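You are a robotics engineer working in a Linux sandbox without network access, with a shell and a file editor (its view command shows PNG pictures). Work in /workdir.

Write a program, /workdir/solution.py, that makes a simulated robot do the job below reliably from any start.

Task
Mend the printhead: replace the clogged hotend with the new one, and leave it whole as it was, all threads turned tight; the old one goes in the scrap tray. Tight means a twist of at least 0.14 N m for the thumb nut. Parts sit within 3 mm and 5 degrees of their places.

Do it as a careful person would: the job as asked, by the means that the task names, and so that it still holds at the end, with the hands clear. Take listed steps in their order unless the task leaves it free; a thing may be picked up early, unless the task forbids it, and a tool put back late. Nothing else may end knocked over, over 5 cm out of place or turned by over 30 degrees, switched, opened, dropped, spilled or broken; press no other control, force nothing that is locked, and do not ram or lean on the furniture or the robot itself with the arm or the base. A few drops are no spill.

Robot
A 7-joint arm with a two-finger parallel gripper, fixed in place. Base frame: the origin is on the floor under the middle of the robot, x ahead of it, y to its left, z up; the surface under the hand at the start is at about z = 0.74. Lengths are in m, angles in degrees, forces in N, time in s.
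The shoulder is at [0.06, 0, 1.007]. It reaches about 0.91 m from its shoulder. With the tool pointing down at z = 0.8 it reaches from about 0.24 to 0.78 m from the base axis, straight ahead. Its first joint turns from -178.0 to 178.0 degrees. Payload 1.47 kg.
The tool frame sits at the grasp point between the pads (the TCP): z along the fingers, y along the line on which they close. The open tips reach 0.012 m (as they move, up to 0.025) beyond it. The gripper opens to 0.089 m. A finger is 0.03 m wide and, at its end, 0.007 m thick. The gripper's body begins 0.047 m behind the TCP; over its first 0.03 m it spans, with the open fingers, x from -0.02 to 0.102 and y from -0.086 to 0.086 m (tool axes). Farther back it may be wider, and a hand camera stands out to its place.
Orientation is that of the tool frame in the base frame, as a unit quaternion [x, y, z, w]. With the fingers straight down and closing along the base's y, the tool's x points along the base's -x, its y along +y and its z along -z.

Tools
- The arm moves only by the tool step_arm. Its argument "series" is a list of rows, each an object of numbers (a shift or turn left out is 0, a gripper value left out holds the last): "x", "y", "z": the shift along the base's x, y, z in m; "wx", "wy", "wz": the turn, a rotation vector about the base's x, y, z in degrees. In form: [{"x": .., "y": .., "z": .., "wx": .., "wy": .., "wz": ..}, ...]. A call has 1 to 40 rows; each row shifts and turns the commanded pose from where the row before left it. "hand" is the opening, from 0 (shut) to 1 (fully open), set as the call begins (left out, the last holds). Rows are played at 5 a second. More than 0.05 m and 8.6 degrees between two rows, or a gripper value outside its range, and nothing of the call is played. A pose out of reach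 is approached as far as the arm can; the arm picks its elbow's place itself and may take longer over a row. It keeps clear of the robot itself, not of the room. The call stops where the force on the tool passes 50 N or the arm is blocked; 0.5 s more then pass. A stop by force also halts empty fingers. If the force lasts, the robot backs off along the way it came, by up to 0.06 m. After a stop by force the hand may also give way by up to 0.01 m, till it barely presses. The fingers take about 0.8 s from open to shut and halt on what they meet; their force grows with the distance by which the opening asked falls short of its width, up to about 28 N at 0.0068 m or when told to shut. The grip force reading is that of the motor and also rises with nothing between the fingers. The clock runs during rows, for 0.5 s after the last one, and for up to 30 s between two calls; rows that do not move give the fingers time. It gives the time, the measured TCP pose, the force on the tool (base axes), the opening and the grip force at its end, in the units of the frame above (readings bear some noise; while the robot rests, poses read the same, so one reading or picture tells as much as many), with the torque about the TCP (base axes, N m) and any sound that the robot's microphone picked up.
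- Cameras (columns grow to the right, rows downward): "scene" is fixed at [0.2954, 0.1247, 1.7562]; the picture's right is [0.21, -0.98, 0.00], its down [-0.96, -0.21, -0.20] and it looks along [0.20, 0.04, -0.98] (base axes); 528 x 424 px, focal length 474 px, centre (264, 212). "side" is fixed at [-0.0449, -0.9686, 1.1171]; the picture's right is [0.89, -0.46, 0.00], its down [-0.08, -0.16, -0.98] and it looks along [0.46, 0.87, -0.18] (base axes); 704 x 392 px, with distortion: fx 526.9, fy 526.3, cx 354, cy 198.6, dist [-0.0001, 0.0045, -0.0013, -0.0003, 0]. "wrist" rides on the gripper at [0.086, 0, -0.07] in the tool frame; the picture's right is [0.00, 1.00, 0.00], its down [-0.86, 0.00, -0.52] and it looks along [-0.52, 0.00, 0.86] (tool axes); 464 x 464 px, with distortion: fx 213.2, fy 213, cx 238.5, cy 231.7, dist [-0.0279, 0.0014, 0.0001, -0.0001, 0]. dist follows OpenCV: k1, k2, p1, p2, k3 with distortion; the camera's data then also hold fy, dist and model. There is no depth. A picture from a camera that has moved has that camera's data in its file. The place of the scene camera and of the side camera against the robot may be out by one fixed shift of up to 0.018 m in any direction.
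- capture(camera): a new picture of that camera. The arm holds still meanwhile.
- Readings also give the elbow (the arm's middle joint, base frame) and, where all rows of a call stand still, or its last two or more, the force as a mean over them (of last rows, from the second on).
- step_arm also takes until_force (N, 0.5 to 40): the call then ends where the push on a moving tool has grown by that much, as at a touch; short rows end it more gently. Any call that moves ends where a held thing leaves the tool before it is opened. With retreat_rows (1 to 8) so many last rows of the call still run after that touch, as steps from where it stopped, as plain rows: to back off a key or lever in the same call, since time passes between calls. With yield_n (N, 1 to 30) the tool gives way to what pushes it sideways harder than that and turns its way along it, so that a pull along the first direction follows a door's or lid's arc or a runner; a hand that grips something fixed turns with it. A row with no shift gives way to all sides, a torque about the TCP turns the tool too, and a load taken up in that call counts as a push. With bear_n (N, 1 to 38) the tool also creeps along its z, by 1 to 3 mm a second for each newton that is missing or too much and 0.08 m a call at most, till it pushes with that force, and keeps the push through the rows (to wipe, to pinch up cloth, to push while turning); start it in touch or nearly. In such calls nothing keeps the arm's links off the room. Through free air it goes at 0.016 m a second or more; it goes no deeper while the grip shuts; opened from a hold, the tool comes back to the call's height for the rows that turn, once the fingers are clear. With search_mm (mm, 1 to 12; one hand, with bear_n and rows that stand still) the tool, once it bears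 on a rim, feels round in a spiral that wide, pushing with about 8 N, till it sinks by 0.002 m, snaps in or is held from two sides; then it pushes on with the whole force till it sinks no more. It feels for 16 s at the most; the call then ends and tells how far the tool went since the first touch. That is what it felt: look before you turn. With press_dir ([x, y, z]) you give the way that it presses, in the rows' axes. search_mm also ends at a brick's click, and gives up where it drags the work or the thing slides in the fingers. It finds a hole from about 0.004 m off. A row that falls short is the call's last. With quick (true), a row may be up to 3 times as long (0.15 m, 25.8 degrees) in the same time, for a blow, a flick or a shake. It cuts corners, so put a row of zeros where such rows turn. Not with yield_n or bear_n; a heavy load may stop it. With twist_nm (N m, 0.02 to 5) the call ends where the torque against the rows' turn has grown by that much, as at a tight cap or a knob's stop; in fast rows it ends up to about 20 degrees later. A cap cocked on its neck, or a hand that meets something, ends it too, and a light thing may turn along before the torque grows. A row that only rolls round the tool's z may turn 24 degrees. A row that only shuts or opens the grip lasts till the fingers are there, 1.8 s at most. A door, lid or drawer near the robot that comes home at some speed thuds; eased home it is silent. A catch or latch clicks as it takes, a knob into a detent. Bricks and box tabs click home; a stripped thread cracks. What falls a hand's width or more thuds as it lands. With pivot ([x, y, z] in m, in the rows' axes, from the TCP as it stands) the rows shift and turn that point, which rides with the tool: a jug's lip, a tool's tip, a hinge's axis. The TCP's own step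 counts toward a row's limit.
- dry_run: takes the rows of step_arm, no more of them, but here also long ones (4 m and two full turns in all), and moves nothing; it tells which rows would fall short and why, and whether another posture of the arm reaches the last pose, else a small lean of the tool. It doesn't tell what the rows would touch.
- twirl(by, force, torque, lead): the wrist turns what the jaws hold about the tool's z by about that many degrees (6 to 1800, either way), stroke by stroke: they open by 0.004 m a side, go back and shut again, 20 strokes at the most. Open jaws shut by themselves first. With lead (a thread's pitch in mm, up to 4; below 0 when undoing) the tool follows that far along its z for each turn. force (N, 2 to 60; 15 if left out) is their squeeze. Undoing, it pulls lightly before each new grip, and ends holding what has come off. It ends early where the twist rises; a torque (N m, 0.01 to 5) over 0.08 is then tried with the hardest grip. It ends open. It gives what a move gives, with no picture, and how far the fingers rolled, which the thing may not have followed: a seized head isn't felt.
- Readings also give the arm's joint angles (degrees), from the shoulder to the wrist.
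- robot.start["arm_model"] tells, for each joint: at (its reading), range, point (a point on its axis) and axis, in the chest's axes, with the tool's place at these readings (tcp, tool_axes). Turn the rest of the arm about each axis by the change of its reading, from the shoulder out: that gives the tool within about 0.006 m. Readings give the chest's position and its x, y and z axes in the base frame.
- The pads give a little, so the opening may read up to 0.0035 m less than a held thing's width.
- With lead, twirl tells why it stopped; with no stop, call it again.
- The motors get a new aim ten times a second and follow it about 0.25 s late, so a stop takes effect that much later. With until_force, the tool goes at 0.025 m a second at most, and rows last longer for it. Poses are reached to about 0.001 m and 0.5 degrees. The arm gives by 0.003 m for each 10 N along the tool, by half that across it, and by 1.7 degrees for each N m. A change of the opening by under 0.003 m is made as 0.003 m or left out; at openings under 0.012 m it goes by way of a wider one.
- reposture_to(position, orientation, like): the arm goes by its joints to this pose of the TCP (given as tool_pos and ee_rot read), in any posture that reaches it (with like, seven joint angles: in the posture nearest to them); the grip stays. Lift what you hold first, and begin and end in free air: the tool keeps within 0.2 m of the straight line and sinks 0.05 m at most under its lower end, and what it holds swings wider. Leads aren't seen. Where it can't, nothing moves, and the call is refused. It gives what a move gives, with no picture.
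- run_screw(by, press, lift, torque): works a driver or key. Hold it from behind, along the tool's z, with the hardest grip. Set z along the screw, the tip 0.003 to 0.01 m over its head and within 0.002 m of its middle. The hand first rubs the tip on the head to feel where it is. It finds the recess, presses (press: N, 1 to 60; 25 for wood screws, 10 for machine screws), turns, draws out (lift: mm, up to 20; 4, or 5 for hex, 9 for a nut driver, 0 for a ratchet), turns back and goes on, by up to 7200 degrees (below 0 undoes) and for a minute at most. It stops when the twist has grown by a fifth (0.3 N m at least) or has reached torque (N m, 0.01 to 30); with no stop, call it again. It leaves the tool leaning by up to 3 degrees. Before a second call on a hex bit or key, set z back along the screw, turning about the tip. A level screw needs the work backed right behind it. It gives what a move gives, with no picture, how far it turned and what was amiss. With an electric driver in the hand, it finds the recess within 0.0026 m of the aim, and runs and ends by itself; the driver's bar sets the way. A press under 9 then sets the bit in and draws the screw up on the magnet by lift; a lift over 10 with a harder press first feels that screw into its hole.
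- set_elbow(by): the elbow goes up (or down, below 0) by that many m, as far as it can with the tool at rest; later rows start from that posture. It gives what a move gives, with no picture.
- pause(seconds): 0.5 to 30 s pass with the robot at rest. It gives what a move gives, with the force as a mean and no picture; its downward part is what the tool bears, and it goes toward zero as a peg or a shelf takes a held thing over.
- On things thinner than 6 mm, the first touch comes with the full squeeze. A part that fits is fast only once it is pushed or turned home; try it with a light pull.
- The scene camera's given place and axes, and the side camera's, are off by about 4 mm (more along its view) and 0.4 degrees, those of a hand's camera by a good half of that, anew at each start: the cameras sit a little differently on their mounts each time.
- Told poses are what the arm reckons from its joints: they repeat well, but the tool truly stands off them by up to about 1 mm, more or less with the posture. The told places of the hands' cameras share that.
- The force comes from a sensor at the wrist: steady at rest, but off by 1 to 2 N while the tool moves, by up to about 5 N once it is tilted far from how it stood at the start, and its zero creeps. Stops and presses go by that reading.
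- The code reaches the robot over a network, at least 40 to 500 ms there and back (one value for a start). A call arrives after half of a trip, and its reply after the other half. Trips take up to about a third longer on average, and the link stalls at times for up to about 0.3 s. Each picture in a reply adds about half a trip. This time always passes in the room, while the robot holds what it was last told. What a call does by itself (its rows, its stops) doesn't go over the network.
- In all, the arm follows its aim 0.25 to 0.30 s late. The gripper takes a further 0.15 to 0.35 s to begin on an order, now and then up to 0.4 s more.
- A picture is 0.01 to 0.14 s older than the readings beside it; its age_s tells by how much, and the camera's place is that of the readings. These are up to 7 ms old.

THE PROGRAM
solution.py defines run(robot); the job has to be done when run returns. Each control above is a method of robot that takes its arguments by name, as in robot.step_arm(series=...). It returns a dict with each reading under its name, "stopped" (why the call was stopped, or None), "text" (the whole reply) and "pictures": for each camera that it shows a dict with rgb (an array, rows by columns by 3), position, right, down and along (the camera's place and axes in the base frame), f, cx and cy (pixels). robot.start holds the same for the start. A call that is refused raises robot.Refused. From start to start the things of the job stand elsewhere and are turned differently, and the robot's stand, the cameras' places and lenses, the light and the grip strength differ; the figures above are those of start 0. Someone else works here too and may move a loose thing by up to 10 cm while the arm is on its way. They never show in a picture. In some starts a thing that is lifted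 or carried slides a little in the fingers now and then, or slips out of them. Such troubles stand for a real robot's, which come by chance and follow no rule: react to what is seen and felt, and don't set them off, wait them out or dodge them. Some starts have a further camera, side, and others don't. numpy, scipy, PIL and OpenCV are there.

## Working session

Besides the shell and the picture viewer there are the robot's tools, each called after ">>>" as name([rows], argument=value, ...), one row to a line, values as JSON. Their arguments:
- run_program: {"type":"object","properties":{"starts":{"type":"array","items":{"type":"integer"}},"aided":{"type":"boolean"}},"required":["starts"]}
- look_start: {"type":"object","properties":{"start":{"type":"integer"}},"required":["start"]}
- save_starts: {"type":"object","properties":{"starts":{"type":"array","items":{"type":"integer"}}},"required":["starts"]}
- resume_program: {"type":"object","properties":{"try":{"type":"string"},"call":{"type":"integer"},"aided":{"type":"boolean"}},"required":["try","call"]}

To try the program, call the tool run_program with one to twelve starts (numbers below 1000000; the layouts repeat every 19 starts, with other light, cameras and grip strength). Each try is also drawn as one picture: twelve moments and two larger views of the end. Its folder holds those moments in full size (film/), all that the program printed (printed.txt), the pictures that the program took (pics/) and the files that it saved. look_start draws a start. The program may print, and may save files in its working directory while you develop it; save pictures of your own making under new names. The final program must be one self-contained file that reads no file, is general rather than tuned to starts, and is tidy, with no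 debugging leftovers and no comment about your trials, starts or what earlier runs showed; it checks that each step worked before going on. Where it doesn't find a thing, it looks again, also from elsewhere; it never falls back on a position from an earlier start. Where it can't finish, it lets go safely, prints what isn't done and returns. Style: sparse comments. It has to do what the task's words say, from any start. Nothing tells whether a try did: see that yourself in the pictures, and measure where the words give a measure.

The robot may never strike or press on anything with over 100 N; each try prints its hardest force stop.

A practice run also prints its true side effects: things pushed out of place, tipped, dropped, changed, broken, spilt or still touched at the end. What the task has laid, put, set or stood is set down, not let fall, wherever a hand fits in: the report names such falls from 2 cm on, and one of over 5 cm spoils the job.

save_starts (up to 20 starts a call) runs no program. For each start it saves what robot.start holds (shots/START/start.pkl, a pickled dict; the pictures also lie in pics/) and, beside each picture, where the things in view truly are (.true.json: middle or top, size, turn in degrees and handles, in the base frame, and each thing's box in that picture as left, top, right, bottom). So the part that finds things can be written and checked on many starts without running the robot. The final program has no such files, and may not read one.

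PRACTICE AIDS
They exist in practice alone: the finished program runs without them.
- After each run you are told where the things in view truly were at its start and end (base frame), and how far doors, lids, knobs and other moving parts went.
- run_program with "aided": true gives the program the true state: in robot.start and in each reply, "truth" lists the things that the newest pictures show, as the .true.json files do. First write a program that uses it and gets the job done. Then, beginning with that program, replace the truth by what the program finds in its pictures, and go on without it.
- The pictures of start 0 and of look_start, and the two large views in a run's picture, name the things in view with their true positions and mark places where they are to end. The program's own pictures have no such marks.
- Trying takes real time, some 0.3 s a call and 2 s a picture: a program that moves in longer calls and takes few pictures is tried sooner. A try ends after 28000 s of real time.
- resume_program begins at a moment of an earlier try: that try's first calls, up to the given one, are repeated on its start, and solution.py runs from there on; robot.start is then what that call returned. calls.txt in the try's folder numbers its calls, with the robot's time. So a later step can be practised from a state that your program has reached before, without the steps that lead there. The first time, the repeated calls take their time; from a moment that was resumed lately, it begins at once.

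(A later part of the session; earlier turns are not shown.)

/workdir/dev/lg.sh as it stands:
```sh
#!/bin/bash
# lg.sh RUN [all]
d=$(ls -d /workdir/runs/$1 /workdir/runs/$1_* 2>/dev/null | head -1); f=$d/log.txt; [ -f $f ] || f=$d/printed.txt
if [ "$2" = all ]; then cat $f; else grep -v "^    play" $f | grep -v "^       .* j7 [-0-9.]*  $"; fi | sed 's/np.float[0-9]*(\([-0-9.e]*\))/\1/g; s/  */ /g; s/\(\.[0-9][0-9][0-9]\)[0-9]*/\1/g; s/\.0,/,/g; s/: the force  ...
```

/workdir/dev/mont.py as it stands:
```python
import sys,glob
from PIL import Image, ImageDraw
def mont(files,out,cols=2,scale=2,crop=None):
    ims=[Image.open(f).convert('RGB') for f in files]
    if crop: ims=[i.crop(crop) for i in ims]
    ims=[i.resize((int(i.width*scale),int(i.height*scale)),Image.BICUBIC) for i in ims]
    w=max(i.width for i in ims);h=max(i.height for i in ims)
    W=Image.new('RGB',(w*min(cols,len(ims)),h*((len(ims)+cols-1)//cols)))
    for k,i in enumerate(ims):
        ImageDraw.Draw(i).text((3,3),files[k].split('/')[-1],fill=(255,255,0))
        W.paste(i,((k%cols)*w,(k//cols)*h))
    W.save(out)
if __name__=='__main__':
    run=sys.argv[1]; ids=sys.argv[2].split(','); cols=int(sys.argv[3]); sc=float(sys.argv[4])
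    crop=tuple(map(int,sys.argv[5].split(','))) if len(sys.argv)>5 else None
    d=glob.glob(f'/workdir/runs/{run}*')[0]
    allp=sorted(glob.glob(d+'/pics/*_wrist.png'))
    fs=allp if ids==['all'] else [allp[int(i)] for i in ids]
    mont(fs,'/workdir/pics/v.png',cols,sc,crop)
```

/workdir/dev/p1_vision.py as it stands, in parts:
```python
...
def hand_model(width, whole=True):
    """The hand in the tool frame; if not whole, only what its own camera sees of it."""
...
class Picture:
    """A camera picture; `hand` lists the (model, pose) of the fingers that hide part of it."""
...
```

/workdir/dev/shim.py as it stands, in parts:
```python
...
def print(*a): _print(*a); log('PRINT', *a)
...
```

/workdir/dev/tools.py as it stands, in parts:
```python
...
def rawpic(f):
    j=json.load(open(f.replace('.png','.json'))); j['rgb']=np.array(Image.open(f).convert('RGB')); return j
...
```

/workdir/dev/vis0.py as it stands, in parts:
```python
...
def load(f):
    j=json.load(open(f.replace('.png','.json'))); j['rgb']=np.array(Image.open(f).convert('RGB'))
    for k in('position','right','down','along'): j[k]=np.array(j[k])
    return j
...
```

>>> run_program(starts=[951,952,953,955,957,958,959,960,962,963,964,966], aided=true)

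```text
start 951: the program ran to its end; ended at 738 s after 209 calls; force stops 0; side effects: none; picture: runs/019_start951/film.png
truly, at the start (base frame, m): new hotend middle [0.631, 0.273, 0.748], turned 84.0 degrees; head cover middle [0.59, 0.026, 0.792], turned -90.0 degrees; clogged hotend middle [0.59, 0.015, 0.778], turned -90.0 degrees; scrap tray top [0.62, -0.25, 0.744], turned 90.0 degrees; small pad middle [0.58, 0.29, 0.742], turned -90.0 degrees
truly, at the end (base frame, m): new hotend middle [0.59, 0.015, 0.778], turned -90.0 degrees; head cover middle [0.59, 0.026, 0.792], turned -90.0 degrees; clogged hotend middle [0.618, -0.249, 0.752], turned 89.0 degrees; scrap tray top [0.62, -0.25, 0.744], turned 90.0 degrees; leaflet middle [0.785, 0.151, 0.873], turned -86.0 degrees; small pad middle [0.58, 0.295, 0.742], turned -90.0 degrees; scrap tray middle [0.62, -0.25, 0.751], turned -90.0 degrees
The printhead is mended.

start 952: the program ran to its end; ended at 768 s after 239 calls; force stops 0; side effects: none; picture: runs/019_start952/film.png
truly, at the start (base frame, m): new hotend middle [0.762, 0.105, 0.748], turned 133.0 degrees; head cover middle [0.64, -0.024, 0.792], turned -90.0 degrees; clogged hotend middle [0.64, -0.035, 0.778], turned -90.0 degrees; scrap tray top [0.67, -0.3, 0.744], turned 90.0 degrees; scrap tray middle [0.67, -0.3, 0.751], turned -90.0 degrees
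truly, at the end (base frame, m): new hotend middle [0.64, -0.035, 0.778], turned -90.0 degrees; head cover middle [0.64, -0.024, 0.792], turned -90.0 degrees; clogged hotend middle [0.671, -0.298, 0.752], turned 90.0 degrees; scrap tray top [0.67, -0.3, 0.744], turned 90.0 degrees; leaflet middle [0.92, 0.031, 0.873], turned -94.0 degrees; small pad middle [0.63, 0.24, 0.742], turned -90.0 degrees; scrap tray middle [0.67, -0.3, 0.751], turned -90.0 degrees
Trying again: there is no room to grip the new hotend.
Trying again: there is no room to grip the thumb nut.
The printhead is mended.

start 953: the program ran to its end; ended at 764 s after 222 calls; force stops 0; side effects: none; picture: runs/019_start953/film.png
truly, at the start (base frame, m): new hotend middle [0.641, 0.361, 0.748], turned 176.0 degrees; head cover middle [0.64, 0.176, 0.792], turned -90.0 degrees; clogged hotend middle [0.64, 0.165, 0.778], turned -90.0 degrees; scrap tray top [0.67, -0.1, 0.744], turned 90.0 degrees
truly, at the end (base frame, m): new hotend middle [0.64, 0.165, 0.778], turned -90.0 degrees; head cover middle [0.64, 0.176, 0.792], turned -90.0 degrees; clogged hotend middle [0.669, -0.1, 0.752], turned -90.0 degrees; scrap tray top [0.67, -0.1, 0.744], turned 90.0 degrees; leaflet middle [0.872, 0.238, 0.873], turned -83.0 degrees; small pad middle [0.63, 0.44, 0.742], turned -90.0 degrees; scrap tray middle [0.67, -0.1, 0.751], turned -90.0 degrees
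The printhead is mended.

start 955: the program ran to its end; ended at 520 s after 179 calls; force stops 0; side effects: none; picture: runs/019_start955/film.png
truly, at the start (base frame, m): new hotend middle [0.714, 0.245, 0.748], turned 35.0 degrees; head cover middle [0.64, 0.076, 0.792], turned -90.0 degrees; clogged hotend middle [0.64, 0.065, 0.778], turned -90.0 degrees; scrap tray top [0.67, -0.2, 0.744], turned 90.0 degrees
truly, at the end (base frame, m): new hotend middle [0.779, 0.261, 0.748], turned 36.0 degrees; clamp bar middle [0.461, 0.151, 0.744], turned -90.0 degrees; thumb nut middle [0.58, -0.06, 0.747], turned 89.0 degrees; head cover middle [0.445, 0.076, 0.761], turned -90.0 degrees; clogged hotend middle [0.671, -0.2, 0.752], turned -90.0 degrees; scrap tray top [0.67, -0.2, 0.744], turned 90.0 degrees
Trying again: the new hotend is no longer where it was.
Not done: the new hotend was not found.

start 957: the program ran to its end; ended at 655 s after 217 calls; force stops 0; side effects: none; picture: runs/019_start957/film.png
truly, at the start (base frame, m): new hotend middle [0.495, 0.355, 0.748], turned -161.0 degrees; head cover middle [0.59, 0.226, 0.792], turned -90.0 degrees; clogged hotend middle [0.59, 0.215, 0.778], turned -90.0 degrees; scrap tray top [0.62, -0.05, 0.744], turned 90.0 degrees; scrap tray middle [0.62, -0.05, 0.751], turned -90.0 degrees
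truly, at the end (base frame, m): new hotend middle [0.59, 0.215, 0.778], turned -90.0 degrees; head cover middle [0.59, 0.226, 0.792], turned -90.0 degrees; clogged hotend middle [0.622, -0.05, 0.752], turned -91.0 degrees; scrap tray top [0.62, -0.05, 0.744], turned 90.0 degrees; leaflet middle [0.824, 0.123, 0.873], turned -96.0 degrees; small pad middle [0.58, 0.49, 0.742], turned -90.0 degrees; scrap tray middle [0.62, -0.05, 0.751], turned -90.0 degrees
Trying again: there is no room to grip the clamp bar.
The printhead is mended.

start 958: the program ran to its end; ended at 718 s after 223 calls; force stops 0; side effects: none; picture: runs/019_start958/film.png
truly, at the start (base frame, m): new hotend middle [0.572, 0.467, 0.748], turned 31.0 degrees; head cover middle [0.64, 0.126, 0.792], turned -90.0 degrees; clogged hotend middle [0.64, 0.115, 0.778], turned -90.0 degrees; scrap tray top [0.67, -0.15, 0.744], turned 90.0 degrees
truly, at the end (base frame, m): new hotend middle [0.64, 0.115, 0.778], turned -90.0 degrees; head cover middle [0.64, 0.126, 0.792], turned -90.0 degrees; clogged hotend middle [0.669, -0.15, 0.752], turned -90.0 degrees; scrap tray top [0.67, -0.15, 0.744], turned 90.0 degrees; leaflet middle [0.866, 0.248, 0.873], turned -88.0 degrees; small pad middle [0.63, 0.39, 0.742], turned -90.0 degrees; scrap tray middle [0.67, -0.15, 0.751], turned -90.0 degrees
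The printhead is mended.

start 959: the program ran to its end; ended at 695 s after 223 calls; force stops 0; side effects: none; picture: runs/019_start959/film.png
truly, at the start (base frame, m): new hotend middle [0.585, 0.274, 0.753], turned -132.0 degrees; head cover middle [0.59, 0.076, 0.792], turned -90.0 degrees; clogged hotend middle [0.59, 0.065, 0.778], turned -90.0 degrees; scrap tray top [0.62, -0.2, 0.744], turned 90.0 degrees; small pad middle [0.574, 0.318, 0.742], turned -97.0 degrees
truly, at the end (base frame, m): new hotend middle [0.59, 0.065, 0.778], turned -90.0 degrees; head cover middle [0.59, 0.076, 0.792], turned -90.0 degrees; clogged hotend middle [0.621, -0.201, 0.752], turned -91.0 degrees; scrap tray top [0.62, -0.2, 0.744], turned 90.0 degrees; leaflet middle [0.828, -0.007, 0.873], turned -99.0 degrees; small pad middle [0.574, 0.318, 0.742], turned -97.0 degrees; scrap tray middle [0.62, -0.2, 0.751], turned -90.0 degrees
The printhead is mended.

start 960: the program ran to its end; ended at 629 s after 300 calls; force stops 0; side effects: none; picture: runs/019_start960/film.png
truly, at the start (base frame, m): new hotend middle [0.702, 0.027, 0.748], turned 66.0 degrees; head cover middle [0.59, 0.126, 0.792], turned -90.0 degrees; clogged hotend middle [0.59, 0.115, 0.778], turned -90.0 degrees; scrap tray top [0.62, -0.15, 0.744], turned 90.0 degrees
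truly, at the end (base frame, m): new hotend middle [0.59, 0.115, 0.778], turned -90.0 degrees; clamp bar middle [0.59, 0.127, 0.79], turned -90.0 degrees; thumb nut middle [0.595, 0.03, 0.747], turned 82.0 degrees; head cover middle [0.394, 0.127, 0.761], turned -90.0 degrees; clogged hotend middle [0.62, -0.149, 0.752], turned -89.0 degrees; scrap tray top [0.62, -0.15, 0.744], turned 90.0 degrees; scrap tray middle [0.62, -0.15, 0.751], turned -90.0 degrees; leaflet middle [0.887, 0.111, 0.873], turned -84.0 degrees; small pad middle [0.58, 0.39, 0.742], turned -90.0 degrees
Trying again: the thumb nut slipped out of the fingers.
Trying again: there is no room to grip the thumb nut.
Trying again: there is no room to grip the thumb nut.
Trying again: there is no room to grip the thumb nut.
Trying again: there is no room to grip the thumb nut.
Trying again: there is no room to grip the thumb nut.
Not done: the thumb nut could not be handled.

start 962: the program ran to its end; ended at 734 s after 245 calls; force stops 0; side effects: none; picture: runs/019_start962/film.png
truly, at the start (base frame, m): new hotend middle [0.577, 0.302, 0.748], turned 75.0 degrees; head cover middle [0.64, 0.126, 0.792], turned -90.0 degrees; clogged hotend middle [0.64, 0.115, 0.778], turned -90.0 degrees; scrap tray top [0.67, -0.15, 0.744], turned 90.0 degrees
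truly, at the end (base frame, m): new hotend middle [0.64, 0.115, 0.778], turned -90.0 degrees; head cover middle [0.64, 0.126, 0.792], turned -90.0 degrees; clogged hotend middle [0.671, -0.149, 0.752], turned -90.0 degrees; scrap tray top [0.67, -0.15, 0.744], turned 90.0 degrees; leaflet middle [0.874, 0.145, 0.873], turned -90.0 degrees; small pad middle [0.63, 0.39, 0.742], turned -90.0 degrees; scrap tray middle [0.67, -0.15, 0.751], turned -90.0 degrees
Trying again: the clogged hotend slipped out of the fingers.
Trying again: the clogged hotend is no longer where it was.
The printhead is mended.

start 963: the program ran to its end; ended at 744 s after 252 calls; force stops 0; side effects: none; picture: runs/019_start963/film.png
truly, at the start (base frame, m): new hotend middle [0.673, 0.392, 0.748], turned -147.0 degrees; head cover middle [0.64, 0.226, 0.792], turned -90.0 degrees; clogged hotend middle [0.64, 0.215, 0.778], turned -90.0 degrees; scrap tray top [0.67, -0.05, 0.744], turned 90.0 degrees; scrap tray middle [0.67, -0.05, 0.751], turned -90.0 degrees
truly, at the end (base frame, m): new hotend middle [0.64, 0.215, 0.778], turned -90.0 degrees; head cover middle [0.64, 0.226, 0.792], turned -90.0 degrees; clogged hotend middle [0.669, -0.048, 0.752], turned -90.0 degrees; scrap tray top [0.67, -0.05, 0.744], turned 90.0 degrees; leaflet middle [0.889, 0.287, 0.873], turned -79.0 degrees; small pad middle [0.63, 0.49, 0.742], turned -90.0 degrees; scrap tray middle [0.67, -0.05, 0.751], turned -90.0 degrees
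Trying again: the new hotend needs another grip.
The printhead is mended.

start 964: the program ran to its end; ended at 711 s after 231 calls; force stops 0; side effects: none; picture: runs/019_start964/film.png
truly, at the start (base frame, m): new hotend middle [0.73, 0.191, 0.748], turned -64.0 degrees; head cover middle [0.64, 0.026, 0.792], turned -90.0 degrees; clogged hotend middle [0.64, 0.015, 0.778], turned -90.0 degrees; scrap tray top [0.67, -0.25, 0.744], turned 90.0 degrees; small pad middle [0.63, 0.29, 0.742], turned -90.0 degrees
truly, at the end (base frame, m): new hotend middle [0.64, 0.015, 0.778], turned -89.0 degrees; head cover middle [0.64, 0.026, 0.792], turned -90.0 degrees; clogged hotend middle [0.671, -0.249, 0.752], turned 90.0 degrees; scrap tray top [0.67, -0.25, 0.744], turned 90.0 degrees; leaflet middle [0.915, 0.067, 0.873], turned -92.0 degrees; small pad middle [0.63, 0.29, 0.742], turned -90.0 degrees; scrap tray middle [0.67, -0.25, 0.751], turned -90.0 degrees
The printhead is mended.

start 966: the program ran to its end; ended at 683 s after 222 calls; force stops 0; side effects: none; picture: runs/019_start966/film.png
truly, at the start (base frame, m): new hotend middle [0.653, 0.225, 0.748], turned 150.0 degrees; head cover middle [0.59, 0.076, 0.792], turned -90.0 degrees; clogged hotend middle [0.59, 0.065, 0.778], turned -90.0 degrees; scrap tray top [0.62, -0.2, 0.744], turned 90.0 degrees; scrap tray middle [0.62, -0.2, 0.751], turned -90.0 degrees
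truly, at the end (base frame, m): new hotend middle [0.59, 0.065, 0.778], turned -90.0 degrees; head cover middle [0.59, 0.076, 0.792], turned -90.0 degrees; clogged hotend middle [0.62, -0.199, 0.752], turned -90.0 degrees; scrap tray top [0.62, -0.2, 0.744], turned 90.0 degrees; leaflet middle [0.907, 0.072, 0.873], turned -91.0 degrees; small pad middle [0.58, 0.34, 0.742], turned -90.0 degrees; scrap tray middle [0.62, -0.2, 0.751], turned -90.0 degrees
The printhead is mended.
```

```bash
cd /workdir && echo 955; dev/lg.sh 019_start955 | sed -n '/STEP put_on new/,$p' | cut -c1-170 | head -30; echo 960;  dev/lg.sh 019_start960 all | sed -n '/STEP take_off thumb/,$p' | grep -v "^ play" | cut -c1-170 | head -50
```

```text
955
STEP put_on new hotend
@wrist114 seen new hotend [(0.86, [705, 238, 747.0], 36), (0.49, [684, -1, 747.0], 91), (0.33, [603, -29, 747.0], -131)]
 tint (-0.004, -0.057)
@wrist116 measured new hotend [706.1 238.7 746.8] yaw 35.4 tilt 5.5 0.78 | level [705.4 238.3 747.5] 0.70
 plan new hotend 1.75 [11.2 0. 19.1] -90 0 (0.048, 0.062, 0.0)
@wrist118 hover [0. 0. 0.] 0.0 0.0
PRINT Trying again: the new hotend is no longer where it was.
STEP put_on new hotend
@wrist124 seen new hotend [(0.38, [675, -11, 747.0], 74), (0.36, [603, -28, 747.0], -130), (0.3, [572, 165, 747.0], 12)]
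@wrist126 seen new hotend [(0.34, [210, 116, 747.0], 129), (0.26, [532, -334, 747.0], -16), (0.21, [533, 391, 747.0], -133)]
@scene127 seen new hotend [(0.79, [768, 265, 747.0], 12), (0.76, [671, -179, 747.0], -92), (0.42, [806, 570, 747.0], -79)]
@wrist129 seen new hotend [(0.37, [761, 247, 747.0], 31), (0.34, [718, 28, 747.0], -173), (0.34, [720, 47, 747.0], -138)]
@wrist131 seen new hotend [(0.43, [708, -288, 747.0], 92), (0.39, [663, -288, 747.0], 89), (0.35, [733, -227, 747.0], -96)]
@wrist133 seen new hotend [(0.45, [522, -345, 747.0], 73), (0.35, [223, 96, 747.0], 79), (0.35, [774, 252, 748.0], 30)]
@scene134 seen new hotend [(0.94, [769, 265, 747.0], 36), (0.73, [671, -179, 747.0], -93), (0.6, [210, 21, 747.0], 133)]
@wrist136 seen new hotend [(0.5, [761, 248, 747.0], 42), (0.32, [575, 169, 747.0], 2), (0.32, [723, 47, 747.0], -147)]
@wrist138 seen new hotend [(0.38, [672, -286, 747.0], 88), (0.37, [733, -231, 747.0], -96), (0.33, [571, 14, 747.0], 1)]
@wrist140 seen new hotend [(0.34, [525, -288, 747.0], -89), (0.26, [525, 373, 747.0], 93), (0.19, [529, 295, 747.0], 154)]
@wrist142 seen new hotend [(0.76, [771, 252, 748.0], 10), (0.46, [516, 551, 747.0], -103), (0.35, [217, 126, 747.0], 55)]
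@wrist144 seen new hotend [(0.44, [762, 249, 747.0], 28), (0.36, [576, 175, 747.0], -4), (0.29, [724, 50, 747.0], -146)]
@scene145 seen new hotend [(0.76, [672, -179, 747.0], -94), (0.63, [209, 21, 747.0], 134), (0.58, [415, 108, 747.0], -14)]
@wrist147 seen new hotend [(0.37, [571, 15, 747.0], -1), (0.35, [733, -230, 747.0], -97), (0.28, [542, -62, 747.0], 90)]
@wrist149 seen new hotend [(0.48, [167, 187, 747.0], -3), (0.37, [218, -1, 747.0], -2), (0.25, [218, 151, 747.0], -34)]
@wrist151 seen new hotend [(0.45, [524, -332, 747.0], -12), (0.44, [522, 555, 747.0], 90), (0.22, [526, 321, 747.0], 153)]
@wrist153 seen new hotend [(0.48, [223, -85, 747.0], -79), (0.45, [454, 137, 747.0], 174), (0.4, [520, -360, 747.0], -178)]
@scene154 seen new hotend [(0.94, [769, 265, 747.0], 36), (0.78, [673, -180, 747.0], -95), (0.61, [209, 21, 747.0], 135)]
@wrist156 seen new hotend [(0.51, [761, 248, 747.0], 42), (0.35, [575, 169, 747.0], 8), (0.34, [718, 32, 747.0], -170)]
@wrist158 seen new hotend [(0.39, [571, 10, 747.0], -4), (0.35, [665, -285, 747.0], 89), (0.35, [739, -243, 747.0], 152)]
@wrist160 seen new hotend [(0.34, [528, 346, 747.0], 89), (0.34, [534, -364, 747.0], -178), (0.23, [528, -155, 747.0], -94)]
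@wrist162 seen new hotend [(0.51, [766, 256, 747.0], 138), (0.42, [520, 556, 747.0], 180), (0.4, [599, 556, 748.0], 4)]
960
STEP take_off thumb nut
 79.9 [424.4 125.6 960.2] yaw -161.1 lean 0.2 F [ 0.01 -0.16 0.27] w 0.060 j7 4.0 
@wrist40 plan thumb nut 0.22 [-0. 0. 20.5] -90 0 (0.019, 0.033, 0.0)
 83.0 [615.9 125.8 872.3] yaw 180.0 lean 0.2 F [ 0.19 -0.13 -0.13] w 0.060 j7 5.7 
@wrist42 head [-0.13 0.47 0. ] 0.05 0.93
 85.3 [615.8 125.8 872.4] yaw 180.0 lean 0.2 F [ 0.04 -0.15 0.24] w 0.034 j7 5.7 
 86.8 [614.9 127.2 837.1] yaw 180.0 lean 0.5 F [ 0.1 -0.1 0.2] w 0.034 j7 5.4 
 87.7 [616. 127.6 838.4] yaw 179.5 lean 0.1 F [-0.1 -0.1 0.4] w 0.034 j7 5.5 
 88.5 [615.6 126.5 837.1] yaw 179.5 lean 0.1 F [-0.1 -0.2 0.2] w 0.034 j7 5.4 
 89.4 [615.3 128.1 837.5] yaw 179.5 lean 0.1 F [ 0. -0.2 0.1] w 0.034 j7 5.6 
 90.3 [615.8 126.5 837.2] yaw 179.5 lean 0.1 F [-0.1 0. 0.1] w 0.034 j7 5.4 
 91.9 [615.8 127.3 822. ] yaw 179.5 lean 0.1 F [ 0.2 -0.3 0.1] w 0.034 j7 5.1 
 93.8 [615.8 126.3 822.1] yaw 179.5 lean 0.0 F [-0.09 -1.12 0.33] w 0.02 j7 5.2 
 161.3 [616.5 125.7 824.5] yaw 19.7 lean 0.5 F [-0.26 -0.09 0.12] w 0.030 j7 -171.6 
 224.4 [616.8 126. 825.7] yaw 19.7 lean 0.7 F [ 0.06 -0.33 0.2 ] w 0.030 j7 -170.1 
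 269.9 [616.5 125.9 831.3] yaw 19.8 lean 0.7 F [-0.2 -0.2 0.1] w 0.02 j7 -170.2 it has come off its thread and is still held 
 271.1 [616.5 125.8 832.2] yaw 19.8 lean 0.7 F [-0.25 -0.25 0.17] w 0.02 j7 -170.2 
 272.6 [616.6 125.7 844.4] yaw 19.8 lean 0.7 F [-0.4 -0.2 0.2] w 0.02 j7 -170.7 
@wrist56 hold thumb nut [-3.3 0.01 1.84] [-0. 12.2 -0. ] 0.74
 TRUE hold [0.8 0.7 0.1] tilt 0 dyaw 178
 279.9 [530.2 -9.4 781.2] yaw 179.9 lean 0.0 F [ 0.03 -0.25 0. ] w 0.02 j7 1.7 
@wrist58 hold thumb nut [-4.41 -0.01 1.4 ] [ 0. 12.5 -0. ] 0.73
 TRUE hold [ 0. -0.4 -0.1] tilt 0 dyaw 178
 283.0 [530.3 -9.1 767.1] yaw 179.9 lean 0.0 F [-0.4 -0.4 0.9] w 0.02 j7 2.0 stopped in row 11 TOUCH
 284.7 [530.4 -9.1 767.1] yaw 179.9 lean 0.0 F [-0.12 -0.29 0.43] w 0.033 j7 2.0 
 286.4 [530.2 -8.9 802.6] yaw 179.9 lean 0.0 F [-0.2 -0.3 0.2] w 0.033 j7 1.2 
STEP take_off clamp bar
 289.2 [423.4 125.3 960.1] yaw -161.0 lean 0.3 F [-0.38 -0.03 0.23] w 0.033 j7 -4.5 
@wrist63 plan clamp bar 0.23 [-0. 0. 22.7] -90 0 (0.014, 0.028, 0.0)
 292.2 [589.6 127.1 862.9] yaw 179.8 lean 0.3 F [ 0.05 -0.22 0.05] w 0.033 j7 18.0 
@wrist65 head [ 0.04 -0.69 -0. ] -0.05 0.9
 294.0 [589.5 127.1 863. ] yaw 179.8 lean 0.3 F [-0.15 -0.4 0.34] w 0.027 j7 18.0 
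 295.4 [589.6 126.5 824.4] yaw 179.8 lean 0.2 F [-0.4 -0.2 0.3] w 0.027 j7 18.5 
 296.3 [589.7 126.5 824.4] yaw 179.8 lean 0.3 F [-0.3 -0.1 0.3] w 0.027 j7 18.4 
 297.1 [589.7 126.3 823.2] yaw 179.8 lean 0.3 F [-0.3 0. 0.5] w 0.027 j7 18.5 
 298.0 [589.8 126.3 823.4] yaw 179.8 lean 0.2 F [-0.2 -0.2 0.2] w 0.027 j7 18.5 
 298.9 [589.9 126.3 824.5] yaw 179.8 lean 0.3 F [-0.3 -0.1 0.1] w 0.027 j7 18.4 
 300.4 [589.1 127.1 813.4] yaw 179.8 lean 0.2 F [ 0.2 -0.2 0.2] w 0.027 j7 18.8 
 302.2 [589.5 126.4 812.9] yaw 179.8 lean 0.1 F [-0.04 -1.66 0.28] w 0.014 j7 18.8 
 304.3 [588.7 127.4 838.4] yaw 179.8 lean 0.3 F [-0.4 -0.3 -0.1] w 0.014 j7 18.2 
@wrist75 hold clamp bar [-0.2 -0.39 1.15] [-0.1 -0.5 -0.2] 0.83
 TRUE hold [ 1.2 -0.5 1.3] tilt 0 dyaw 0
 308.0 [394. 216.8 781.4] yaw 179.9 lean 0.3 F [ 0.06 -0.16 -0.05] w 0.014 j7 37.7 
@wrist77 hold clamp bar [-0. -0.34 1. ] [-0. -0.1 -0.2] 0.87
 TRUE hold [ 0.9 -0.3 1.3] tilt 0 dyaw 0
 310.9 [394.9 216.9 766.7] yaw 179.9 lean 0.3 F [-0.4 -0.3 0.5] w 0.014 j7 39.3 stopped in row 10 TOUCH
 312.8 [394.9 217. 766.7] yaw 179.9 lean 0.3 F [-0.31 -0.27 0.25] w 0.028 j7 39.3 
 314.5 [395.1 217.1 801.8] yaw 179.9 lean 0.2 F [-0.4 -0.3 0.1] w 0.028 j7 35.5 
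STEP scrap clogged hotend
 316.8 [395.1 217.2 801.6] yaw 179.9 lean 0.3 F [-0.36 -0.28 0.08] w 0.088 j7 35.5 
```

```bash
cd /workdir && echo 962; dev/lg.sh 019_start962 all | sed -n '/STEP scrap/,/STEP put_on new/p' | grep -v "^ play"| cut -c1-170 | head -70; echo 963;  dev/lg.sh 019_start963 | sed -n '/STEP put_on new/,/STEP put_on clamp/p' | cut -c1-170 | head -50
```

```text
962
STEP scrap clogged hotend
 302.4 [446.5 218.4 801.5] yaw 179.5 lean 0.4 F [-0.58 -0.39 -0.33] w 0.088 j7 33.3 
@scene75 seen scrap tray [(0.97, [674, -143, 740.0], 90), (0.59, [883, 496, 740.0], 90), (0.52, [744, -376, 740.0], 0)]
 307.0 [ 619. -131.1 889.7] yaw 167.0 lean 0.3 F [-0.61 -0.62 -0.29] w 0.088 j7 -1.5 
@wrist77 seen scrap tray [(0.74, [671, -150, 737.0], 90), (0.69, [655, 101, 740.0], 0), (0.6, [572, -378, 740.0], 0)]
 309.3 [ 602.9 -195.1 889.7] yaw 166.0 lean 0.2 F [-0.64 -0.56 -0.2 ] w 0.088 j7 -7.7 
@wrist79 measured scrap tray [ 672.7 -149.2 738.1] yaw 89.7 tilt 5.4 0.74 | level [ 671. -149. 739.7] 0.83
 plan clogged hotend 1.19 [11.2 0. 21.5] -90 0 (0.048, 0.062, 0.0)
 312.5 [640.3 116.6 849.3] yaw 180.0 lean 0.5 F [-0.73 -0.42 -0.45] w 0.088 j7 12.8 
@wrist81 head [-0.12 0.02 -0. ] 0.01 0.95
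 314.3 [640.3 116.6 849.4] yaw 180.0 lean 0.5 F [-0.84 -0.29 -0.24] w 0.062 j7 12.8 
 315.7 [640.5 116.1 809.7] yaw 179.4 lean 0.2 F [-0.9 -0.5 -0.5] w 0.062 j7 13.7 
 316.6 [641.8 116.1 810.8] yaw -180.0 lean 0.4 F [-0.7 -0.4 -0.3] w 0.062 j7 12.8 
 317.5 [640. 116.3 809.7] yaw 180.0 lean 0.2 F [-0.9 -0.3 -0.6] w 0.062 j7 13.2 
 318.4 [641.3 116.3 810.9] yaw 180.0 lean 0.2 F [-1. -0.4 -0.6] w 0.062 j7 13.2 
 319.2 [640. 116.4 809.9] yaw -180.0 lean 0.3 F [-0.8 -0.4 -0.5] w 0.062 j7 13.2 
 320.6 [641. 116.3 799.8] yaw -180.0 lean 0.3 F [-0.9 0. -0.2] w 0.062 j7 13.2 
 322.4 [641.3 116.5 800. ] yaw 179.8 lean 0.2 F [-1.07 -0.38 0.74] w 0.048 j7 13.3 
 323.9 [641.5 116.6 815.1] yaw 179.8 lean 0.2 F [-1. -0.4 -0.6] w 0.048 j7 13.3 
@wrist91 hold clogged hotend [-0.49 -0.09 0.22] [ 0. 1. -0.] 0.77
 TRUE hold [-1. 1.6 -0.1] tilt 0 dyaw 0
 326.4 [662.1 -67.9 835.4] yaw 179.8 lean 0.2 F [-0.9 -0.2 -0.4] w 0.003 j7 -6.0 stopped in row 9: the held thing left the tool
PRINT Trying again: the clogged hotend slipped out of the fingers.
 327.8 [662.2 -67.5 865.4] yaw 179.8 lean 0.3 F [-1. -0.5 -0.4] w 0.0 j7 -5.9 
STEP scrap clogged hotend
 330.1 [662.3 -67.5 865.2] yaw 179.8 lean 0.3 F [-0.9 -0.38 -0.39] w 0.088 j7 -5.9 
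 331.9 [ 616.5 -136. 890. ] yaw 166.4 lean 0.4 F [-1.16 -0.61 -0.28] w 0.088 j7 -1.5 
@wrist96 seen scrap tray [(0.85, [671, -150, 738.0], 90), (0.67, [655, 101, 740.0], 0), (0.62, [580, -379, 740.0], 0)]
 334.1 [ 602.6 -195.2 889.9] yaw 166.1 lean 0.4 F [-1.05 -0.48 -0.18] w 0.088 j7 -7.5 
@wrist98 measured scrap tray [ 672.8 -149.2 738.1] yaw 89.7 tilt 5.7 0.75 | level [ 671. -149.2 739.8] 0.83
 336.5 [605.4 -52.2 829.9] yaw 174.7 lean 0.2 F [-0.61 -0.25 -0.43] w 0.088 j7 -0.2 
@wrist100 seen clogged hotend [(0.69, [655, -4, 748.0], -91), (0.52, [473, 200, 748.0], -7), (0.31, [734, -121, 748.0], 115)]
 tint (0.242, 0.337)
 338.6 [598.9 -62.7 830. ] yaw 179.3 lean 0.2 F [-0.96 -0.4 -0.1 ] w 0.088 j7 -5.7 
@wrist102 measured clogged hotend [653.6 -2.7 746.6] yaw -90.9 tilt 8.6 0.58 | level [654.6 -4.1 747.7] 0.44
 plan clogged hotend 2.62 [11.2 -8. 21.5] -90 0 (0.048, 0.062, 0.0)
 340.4 [653.9 -21.1 817.4] yaw 179.8 lean 8.3 F [-0.57 -0.24 -0.21] w 0.088 j7 -5.0 
@wrist104 hover [ 0.44 -0.84 0. ] 1.81 0.39
PRINT Trying again: the clogged hotend is no longer where it was.
 341.8 [653.8 -21.1 817.1] yaw 179.8 lean 8.4 F [-0.73 -0.3 -0.06] w 0.088 j7 -5.0 
 343.4 [653.5 -21.1 857.3] yaw 179.8 lean 8.3 F [-0.6 -0.5 -0.3] w 0.088 j7 -4.7 
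STEP scrap clogged hotend
 345.4 [ 616.4 -135.9 889.7] yaw 166.3 lean 0.3 F [-1.06 -0.61 -0.02] w 0.088 j7 -1.5 
@wrist108 seen scrap tray [(0.75, [671, -150, 737.0], 90), (0.68, [655, 101, 740.0], 0), (0.6, [572, -378, 740.0], 0)]
 347.7 [ 602.9 -194.7 889.9] yaw 166.0 lean 0.3 F [-1.03 -0.68 -0.18] w 0.088 j7 -7.2 
@wrist110 measured scrap tray [ 672.9 -149. 737.7] yaw 89.7 tilt 5.7 0.77 | level [ 671. -149. 739.8] 0.81
 350.4 [597.8 -2.6 829.5] yaw 179.8 lean 0.4 F [-0.59 -0.48 -0.21] w 0.088 j7 1.1 
@wrist112 seen clogged hotend [(0.77, [654, -10, 747.0], -90), (0.34, [717, 122, 748.0], -180), (0.32, [570, 94, 748.0], -13)]
 tint (0.279, 0.461)
 352.6 [596.7 -68.4 830. ] yaw 179.3 lean 0.4 F [-1.21 -0.72 0.08] w 0.088 j7 -6.8 
@wrist114 measured clogged hotend [653.7 -9.6 746.5] yaw -89.6 tilt 7.5 0.72 | level [654.3 -9. 747.9] 0.65
 plan clogged hotend 0.04 [11.2 0. 19.1] -90 0 (0.048, 0.062, 0.0)
 354.5 [653.9 -20.5 817.6] yaw -179.9 lean 0.4 F [-0.9 -0.57 -0.26] w 0.088 j7 -1.3 
@wrist116 hover [0.05 0.44 0. ] 0.79 0.82
 356.6 [653.8 -20.5 817.6] yaw -179.9 lean 0.4 F [-1.04 -0.51 -0.11] w 0.062 j7 -1.3 
 358.1 [654.2 -19.9 779.9] yaw 179.5 lean 0.2 F [-1.1 -0.7 -0.2] w 0.062 j7 -0.7 
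 358.9 [654.1 -19.8 780.2] yaw 179.5 lean 0.2 F [-1. -0.8 -0.2] w 0.062 j7 -0.7 
 360.5 [654.9 -19.7 767.1] yaw 179.5 lean 0.2 F [-1.3 -0.6 -0.2] w 0.062 j7 -0.7 
 362.7 [654.7 -19.7 767. ] yaw 179.5 lean 0.2 F [-1.09 -0.61 -0.07] w 0.048 j7 -0.7 
 364.1 [654.5 -19.6 778.8] yaw 179.5 lean 0.2 F [-1.3 -0.6 -0.7] w 0.048 j7 -0.7 
@wrist123 hold clogged hotend [-0.74 -0.29 0.82] [-0. 0.4 0. ] 0.76
 TRUE hold [-1.1 0.4 -0.3] tilt 0 dyaw 0
 366.9 [ 671.1 -149.4 820.8] yaw 179.5 lean 0.2 F [-0.93 -0.83 -0.49] w 0.048 j7 -13.5 
@wrist125 tray [-0.2 0.4 -0. ] 0.930
 368.7 [ 671.6 -148.7 785. ] yaw -179.9 lean 0.3 F [-1.03 -0.7 -0.56] w 0.048 j7 -14.1 
@wrist127 hold clogged hotend [-0.27 -0.34 0.42] [-0. 0.4 -0. ] 0.74
 TRUE hold [-1.1 0.4 -0.1] tilt 1 dyaw 0
 371.4 [ 672.1 -148.7 771. ] yaw -179.9 lean 0.3 F [-1.2 -0.7 0.1] w 0.048 j7 -14.1 stopped in row 10 TOUCH
 373.0 [ 672.1 -148.7 771. ] yaw -179.9 lean 0.3 F [-1.06 -0.63 -0.08] w 0.062 j7 -14.1 
 374.6 [ 671.9 -148.6 805.7] yaw -179.9 lean 0.3 F [-0.7 -0.8 -0.8] w 0.062 j7 -14.1 
963
STEP put_on new hotend
@wrist112 seen new hotend [(0.9, [683, 399, 747.0], -146), (0.4, [690, 153, 747.0], 85), (0.38, [529, 335, 747.0], -156)]
 tint (0.002, -0.044)
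@wrist114 measured new hotend [683.5 398.8 747. ] yaw -145.7 tilt 1.8 0.83 | level [683.5 398.9 747.1] 0.80
 plan new hotend 10.77 [ 2.6 0. 21.1] 0 7 (0.022, 0.036, 0.0)
@wrist116 hover [ 0.15 -0.58 -0. ] 0.11 0.89
@wrist126 hold new hotend [-0.98 0.08 0.61] [ 0. 0.2 -0.1] 0.79
 TRUE hold [-1.5 -1.1 -0.9] tilt 0 dyaw 0
@wrist128 hold new hotend [-0.52 0.33 0.31] [ 0.1 1.9 -0.3] 0.79
 TRUE hold [-1. -0.9 -0.1] tilt 0 dyaw 0
 406.9 [445.7 117.2 767.6] yaw -89.4 lean 6.9 F [-0.8 0.1 0.7] w 0.022 j7 -77.9 stopped in row 9 TOUCH
PRINT Trying again: the new hotend needs another grip.
STEP put_on new hotend
@wrist138 seen new hotend [(0.97, [446, 120, 747.0], -89), (0.39, [522, 0, 747.0], -90), (0.32, [520, 134, 747.0], 99)]
 tint (0.019, 0.039)
@wrist140 measured new hotend [445.6 119.9 747.4] yaw -89.3 tilt 0.9 0.89 | level [445.5 119.9 747.2] 0.89
 plan new hotend 0.25 [11.2 0. 19.1] -90 0 (0.048, 0.062, 0.0)
@wrist142 hover [ 0.59 -0.64 0. ] 0.0 0.94
@wrist149 hold new hotend [-0.47 0.12 0.89] [ 0.2 0. -0.2] 0.91
 TRUE hold [-0.7 0.7 -0.4] tilt 0 dyaw 0
@wrist151 hold new hotend [-0.41 0.09 0.35] [ 0.2 1.1 -0.2] 0.87
 TRUE hold [-0.8 -0.1 -1.1] tilt 1 dyaw 1
 head [-0.06 -0.46 -0. ] -0.02 0.82
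 446.9 [640.4 214.9 799.6] yaw -179.8 lean 0.3 F [-0.1 -0.1 0. ] w 0.048 j7 39.4 stopped in row 7 TOUCH
 height 3.01 [-0.23 0.46]
 height 3.01 [-0.23 0.46]
@wrist160 head [ 0.12 0.17 -0. ] -0.0 0.87
 check new hotend [-0.2 0.43 0.08] [-0.3 0.5 -0.7] 0.78
STEP put_on clamp bar
```

```bash
cd /workdir && dev/lg.sh 019_start960 | sed -n '/STEP put_on thumb/,$p' | cut -c1-170 | head -24; cd dev; python3 - <<'E'
from mont import mont
R='/workdir/runs/'
import os,glob
a=sorted(glob.glob(R+'019_start955/pics/*_wrist.png')); b=sorted(glob.glob(R+'019_start960/pics/*_wrist.png'))
print([os.path.basename(x)[:3] for x in a],[os.path.basename(x)[:3] for x in b])
E
```

```text
STEP put_on thumb nut
@wrist163 seen thumb nut [(0.86, [530, -8, 748.0], 71), (0.66, [553, 76, 748.0], 163), (0.41, [537, 129, 748.0], 37)]
@wrist165 measured thumb nut [529.6 -8. 748.1] yaw 68.8 tilt 4.4 0.82 | level [529.5 -8. 747.8] 0.79
 plan thumb nut 0.16 [-0. 0. 20.5] 120 0 (0.019, 0.033, 0.0)
@wrist167 hover [-0.81 -0.34 -0. ] 0.02 0.71
@wrist177 hold thumb nut [-2.34 -0.03 1.39] [ 0. 15.6 -0. ] 0.64
 TRUE hold [ 1.8 -1.1 0.9] tilt 0 dyaw 19
 460.6 [583.3 75.6 840.3] yaw -176.6 lean 0.2 F [-0.3 -0.3 0. ] w 0.0 j7 8.6 stopped in row 8: the held thing left the tool
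PRINT Trying again: the thumb nut slipped out of the fingers.
STEP put_on thumb nut
@wrist182 seen thumb nut [(0.54, [584, 223, 748.0], -1), (0.52, [552, 62, 748.0], -1), (0.46, [586, -93, 748.0], -144)]
@wrist184 seen thumb nut [(0.5, [189, -2, 748.0], 19), (0.5, [188, -107, 747.0], 144), (0.47, [190, 101, 748.0], -54)]
@scene185 seen thumb nut [(0.75, [662, 105, 748.0], 0), (0.72, [601, 75, 748.0], -108), (0.71, [541, 135, 748.0], 0)]
@wrist187 seen thumb nut [(0.61, [633, 215, 748.0], 54), (0.59, [573, -127, 748.0], 162), (0.56, [582, 225, 748.0], 72)]
@wrist189 measured thumb nut [631.3 218.5 748.2] yaw 53.6 tilt 4.5 0.24 | level [630.6 217.5 747.7] 0.24
@wrist191 seen thumb nut [(0.55, [598, 130, 748.0], 1), (0.54, [573, -122, 748.0], 18), (0.46, [642, 203, 748.0], 127)]
@wrist193 measured thumb nut [598.2 129.8 747.9] yaw 0.9 tilt 0.0 0.00 | level [598.2 129.8 747.8] 0.00
@wrist195 seen thumb nut [(0.65, [538, 216, 748.0], 18), (0.59, [577, 238, 748.0], 18), (0.58, [620, 238, 748.0], 17)]
@wrist197 seen thumb nut [(0.69, [607, 232, 748.0], 74), (0.5, [534, 81, 748.0], 1), (0.43, [595, 184, 748.0], 72)]
@wrist199 measured thumb nut [606.3 240.3 754.1] yaw 73.1 tilt 3.6 0.00 | level [606.3 240.3 747.8] 0.00
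@scene200 seen thumb nut [(0.64, [581, 273, 748.0], 54), (0.6, [541, 164, 748.0], 54), (0.58, [673, 404, 748.0], 53)]
@wrist202 seen thumb nut [(0.56, [554, 225, 748.0], 53), (0.52, [607, 172, 748.0], 19), (0.51, [627, 222, 748.0], 0)]
@wrist204 measured thumb nut [550.7 223.1 745. ] yaw 52.3 tilt 2.4 0.00 | level [552.7 224.3 747.8] 0.40
@wrist206 seen thumb nut [(0.75, [595, 30, 748.0], 54), (0.45, [539, 165, 748.0], 54), (0.39, [580, 128, 748.0], 18)]
['000', '004', '007', '010', '012', '022', '025', '028', '030', '033', '035', '047', '050', '056', '059', '077', '079', '085', '087', '098', '100', '107', '109', '111', '122', '124', '126', '132', '135', '137', '139', '144', '146', '148', '151', '153', '155', '158', '160', '162', '165', '167', '170', '172', '174', '176', '179', '181', '183', '186', '189', '191', '193', '197', '200', '202', '204'] ['000', '004', '007', '010', '012', '022', '025', '027', '030', '042', '045', '051', '054', '073', '075', '081', '083', '094', '096', '104', '106', '108', '119', '121', '123', '129', '132', '134', '136', '147', '149', '156', '159', '161', '163', '174', '176', '185', '189', '191', '193', '203', '209', '211', '214', '216', '218', '220', '222', '224', '227', '230', '232', '234', '236', '240', '242', '244', '247', '249', '253', '255', '257', '260', '262', '266', '268', '270', '273', '275', '277', '281', '283', '285', '287', '290', '292', '294', '296', '298', '301', '303', '305', '307', '309', '311', '313', '315', '318', '321', '323', '325', '327']
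```

```bash
cd /workdir && head -30 runs/019_start960/calls.txt | cut -c1-200; dev/lg.sh 019_start960 all | head -30 | cut -c1-150; python3 -c "
import pickle
e=pickle.load(open('runs/019_start960/events.pkl','rb')); print([x['call'] for x in e][:30])"
```

```text
1 3.8 s reposture_to
2 13.2 s step_arm
3 13.3 s capture
4 20.0 s step_arm
5 20.1 s capture
6 25.9 s step_arm
7 26.1 s capture
8 30.0 s step_arm
9 30.1 s capture
10 32.9 s step_arm
11 34.8 s step_arm
12 38.3 s step_arm
13 39.3 s step_arm
14 41.3 s step_arm
15 41.6 s capture
16 44.5 s step_arm
17 44.6 s capture
18 46.9 s step_arm
19 47.0 s capture
20 50.4 s step_arm
21 50.6 s capture
22 53.4 s step_arm
23 53.5 s capture
24 55.3 s step_arm
25 56.8 s step_arm
26 57.8 s step_arm
27 58.6 s step_arm
28 59.5 s step_arm
29 60.4 s step_arm
30 62.4 s step_arm
 0.0 [ 441.6 61.8 1105.2] yaw 0.0 lean 0.3 F [0. 0. 0.] w 0.088 j7 -143.3 
 3.8 [ 385.8 52.6 1105.1] yaw -170.7 lean 0.3 F [ 0. -0.1 0.1] w 0.088 j7 0.0 
head 0.539 [0.594 0.127 0.740] -89.632
 play 28 {}
 13.2 [610.5 142.8 939.6] yaw -19.8 lean 0.2 F [ 0.34 0.07 -0.22] w 0.088 j7 -146.1 
@wrist3 play 14 {}
 20.0 [592.6 122.3 870.3] yaw -94.3 lean 0.2 F [ 0.31 0.05 -0.11] w 0.088 j7 -76.0 
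@wrist5 play 25 {}
 25.9 [588.2 162.2 940. ] yaw 110.7 lean 0.2 F [ 0.17 -0.27 0.14] w 0.088 j7 79.3 
@wrist7 play 16 {}
 30.0 [579.9 143.6 860.3] yaw -164.8 lean 0.3 F [ 0.52 0.08 -0.22] w 0.088 j7 -5.7 
@wrist9survey [-0.96 1.69 0.58] [-0.06 -0.17 -0.15] [589.36 126.91 739.7 ] -90.145 0.940
leaflet (array([ -2., 202., 0.]), 5.527, 0.243)
 play 3 {'hand': 0.0}
 32.9 [579.9 143.7 860.5] yaw -164.8 lean 0.2 F [ 0. -0.01 0.06] w 0.0 j7 -5.6 
 play 6 {}
 34.8 [589.6 127.2 849.5] yaw -179.7 lean 0.2 F [ 0.22 0.09 -0.02] w 0.0 j7 6.0 
 play 25 {'until_force': 2.5}
 38.3 [590. 127.3 838.7] yaw -179.7 lean 0.2 F [ 0.1 -0.1 0.8] w 0.0 j7 5.7 stopped in row 14 TOUCH
touch 0.001
 play 1 {}
 39.3 [589.1 126.8 868.1] yaw 179.7 lean 0.3 F [-0.1 -0.1 0.1] w 0.0 j7 7.1 
 play 3 {'hand': 1.0}
 41.3 [589.1 126.6 867.7] yaw 179.5 lean 0.3 F [0.01 0.01 0.13] w 0.088 j7 7.0 
survey [-1.02 2.27 -0.35] [-0.05 -0.16 -0.14] [589.35 126.93 740.8 ] -90.147 0.953
@scene15 seen new hotend [(0.94, [704, 18, 749.0], 68), (0.61, [907, -333, 749.0], 175), (0.45, [767, 459, 749.0], -86)]
 play 7 {}
 44.5 [647.3 16.8 830.3] yaw -178.3 lean 0.5 F [ 0.2 -0.2 -0.34] w 0.088 j7 -8.7 
@wrist17 seen new hotend [(0.81, [696, 18, 747.0], 65), (0.42, [664, 208, 749.0], -162), (0.31, [684, -155, 749.0], 125)]
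 tint (-0.008, -0.067)
[3, 5, 7, 9, 15, 17, 19, 21, 23, 33, 35, 40, 42, 56, 58, 63, 65, 75, 77, 82, 84, 86, 88, 98, 100, 102, 107, 110, 112, 114]
```

```bash
cd /workdir/dev && cat >> tools.py <<'E'
import pickle,os
def rundir(run):
    g=glob.glob(f'/workdir/runs/{run}')+glob.glob(f'/workdir/runs/*_start{run}')
    return sorted(g)[-1]
def events(run):
    d=rundir(run); ev=pickle.load(open(d+'/events.pkl','rb'))
    fs=sorted([f for f in glob.glob(d+'/pics/*.png') if not os.path.basename(f).startswith('000')],key=lambda f:int(os.path.basename(f).split('_')[0]))
    for e,f in zip(ev,fs): e['file']=f
    return {e['call']:e for e in ev}
def load(S,e):
    j=rawpic(e['file'])
    return S.Picture(j,[(S.hand_model(e['width'],whole=False),e['tool'])],e['mount']) if 'wrist' in e['file'] else S.Picture(j)
def program():
    import types
    S=types.ModuleType('S'); S.log=lambda *a:None
    exec(''.join(l for n in ('p1_vision','p2_arm','p3_job') for l in open(f'/workdir/dev/{n}.py') if '#DBG' not in l),S.__dict__)
    return S
E
cat > see.py <<'E'
# see.py RUN:c1,c2 [RUN:c...] cols scale
import sys
from tools import events
from mont import mont
fs=[]
for a in sys.argv[1:-2]:
    r,cs=a.split(':'); ev=events(r); fs+=[ev[int(c)]['file'] for c in cs.split(',')]
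mont(fs,'/workdir/pics/v.png',int(sys.argv[-2]),float(sys.argv[-1]))
E
python3 see.py 955:118,124,129,134 960:182,184,206,185 4 1
```

```text
(no output)
```

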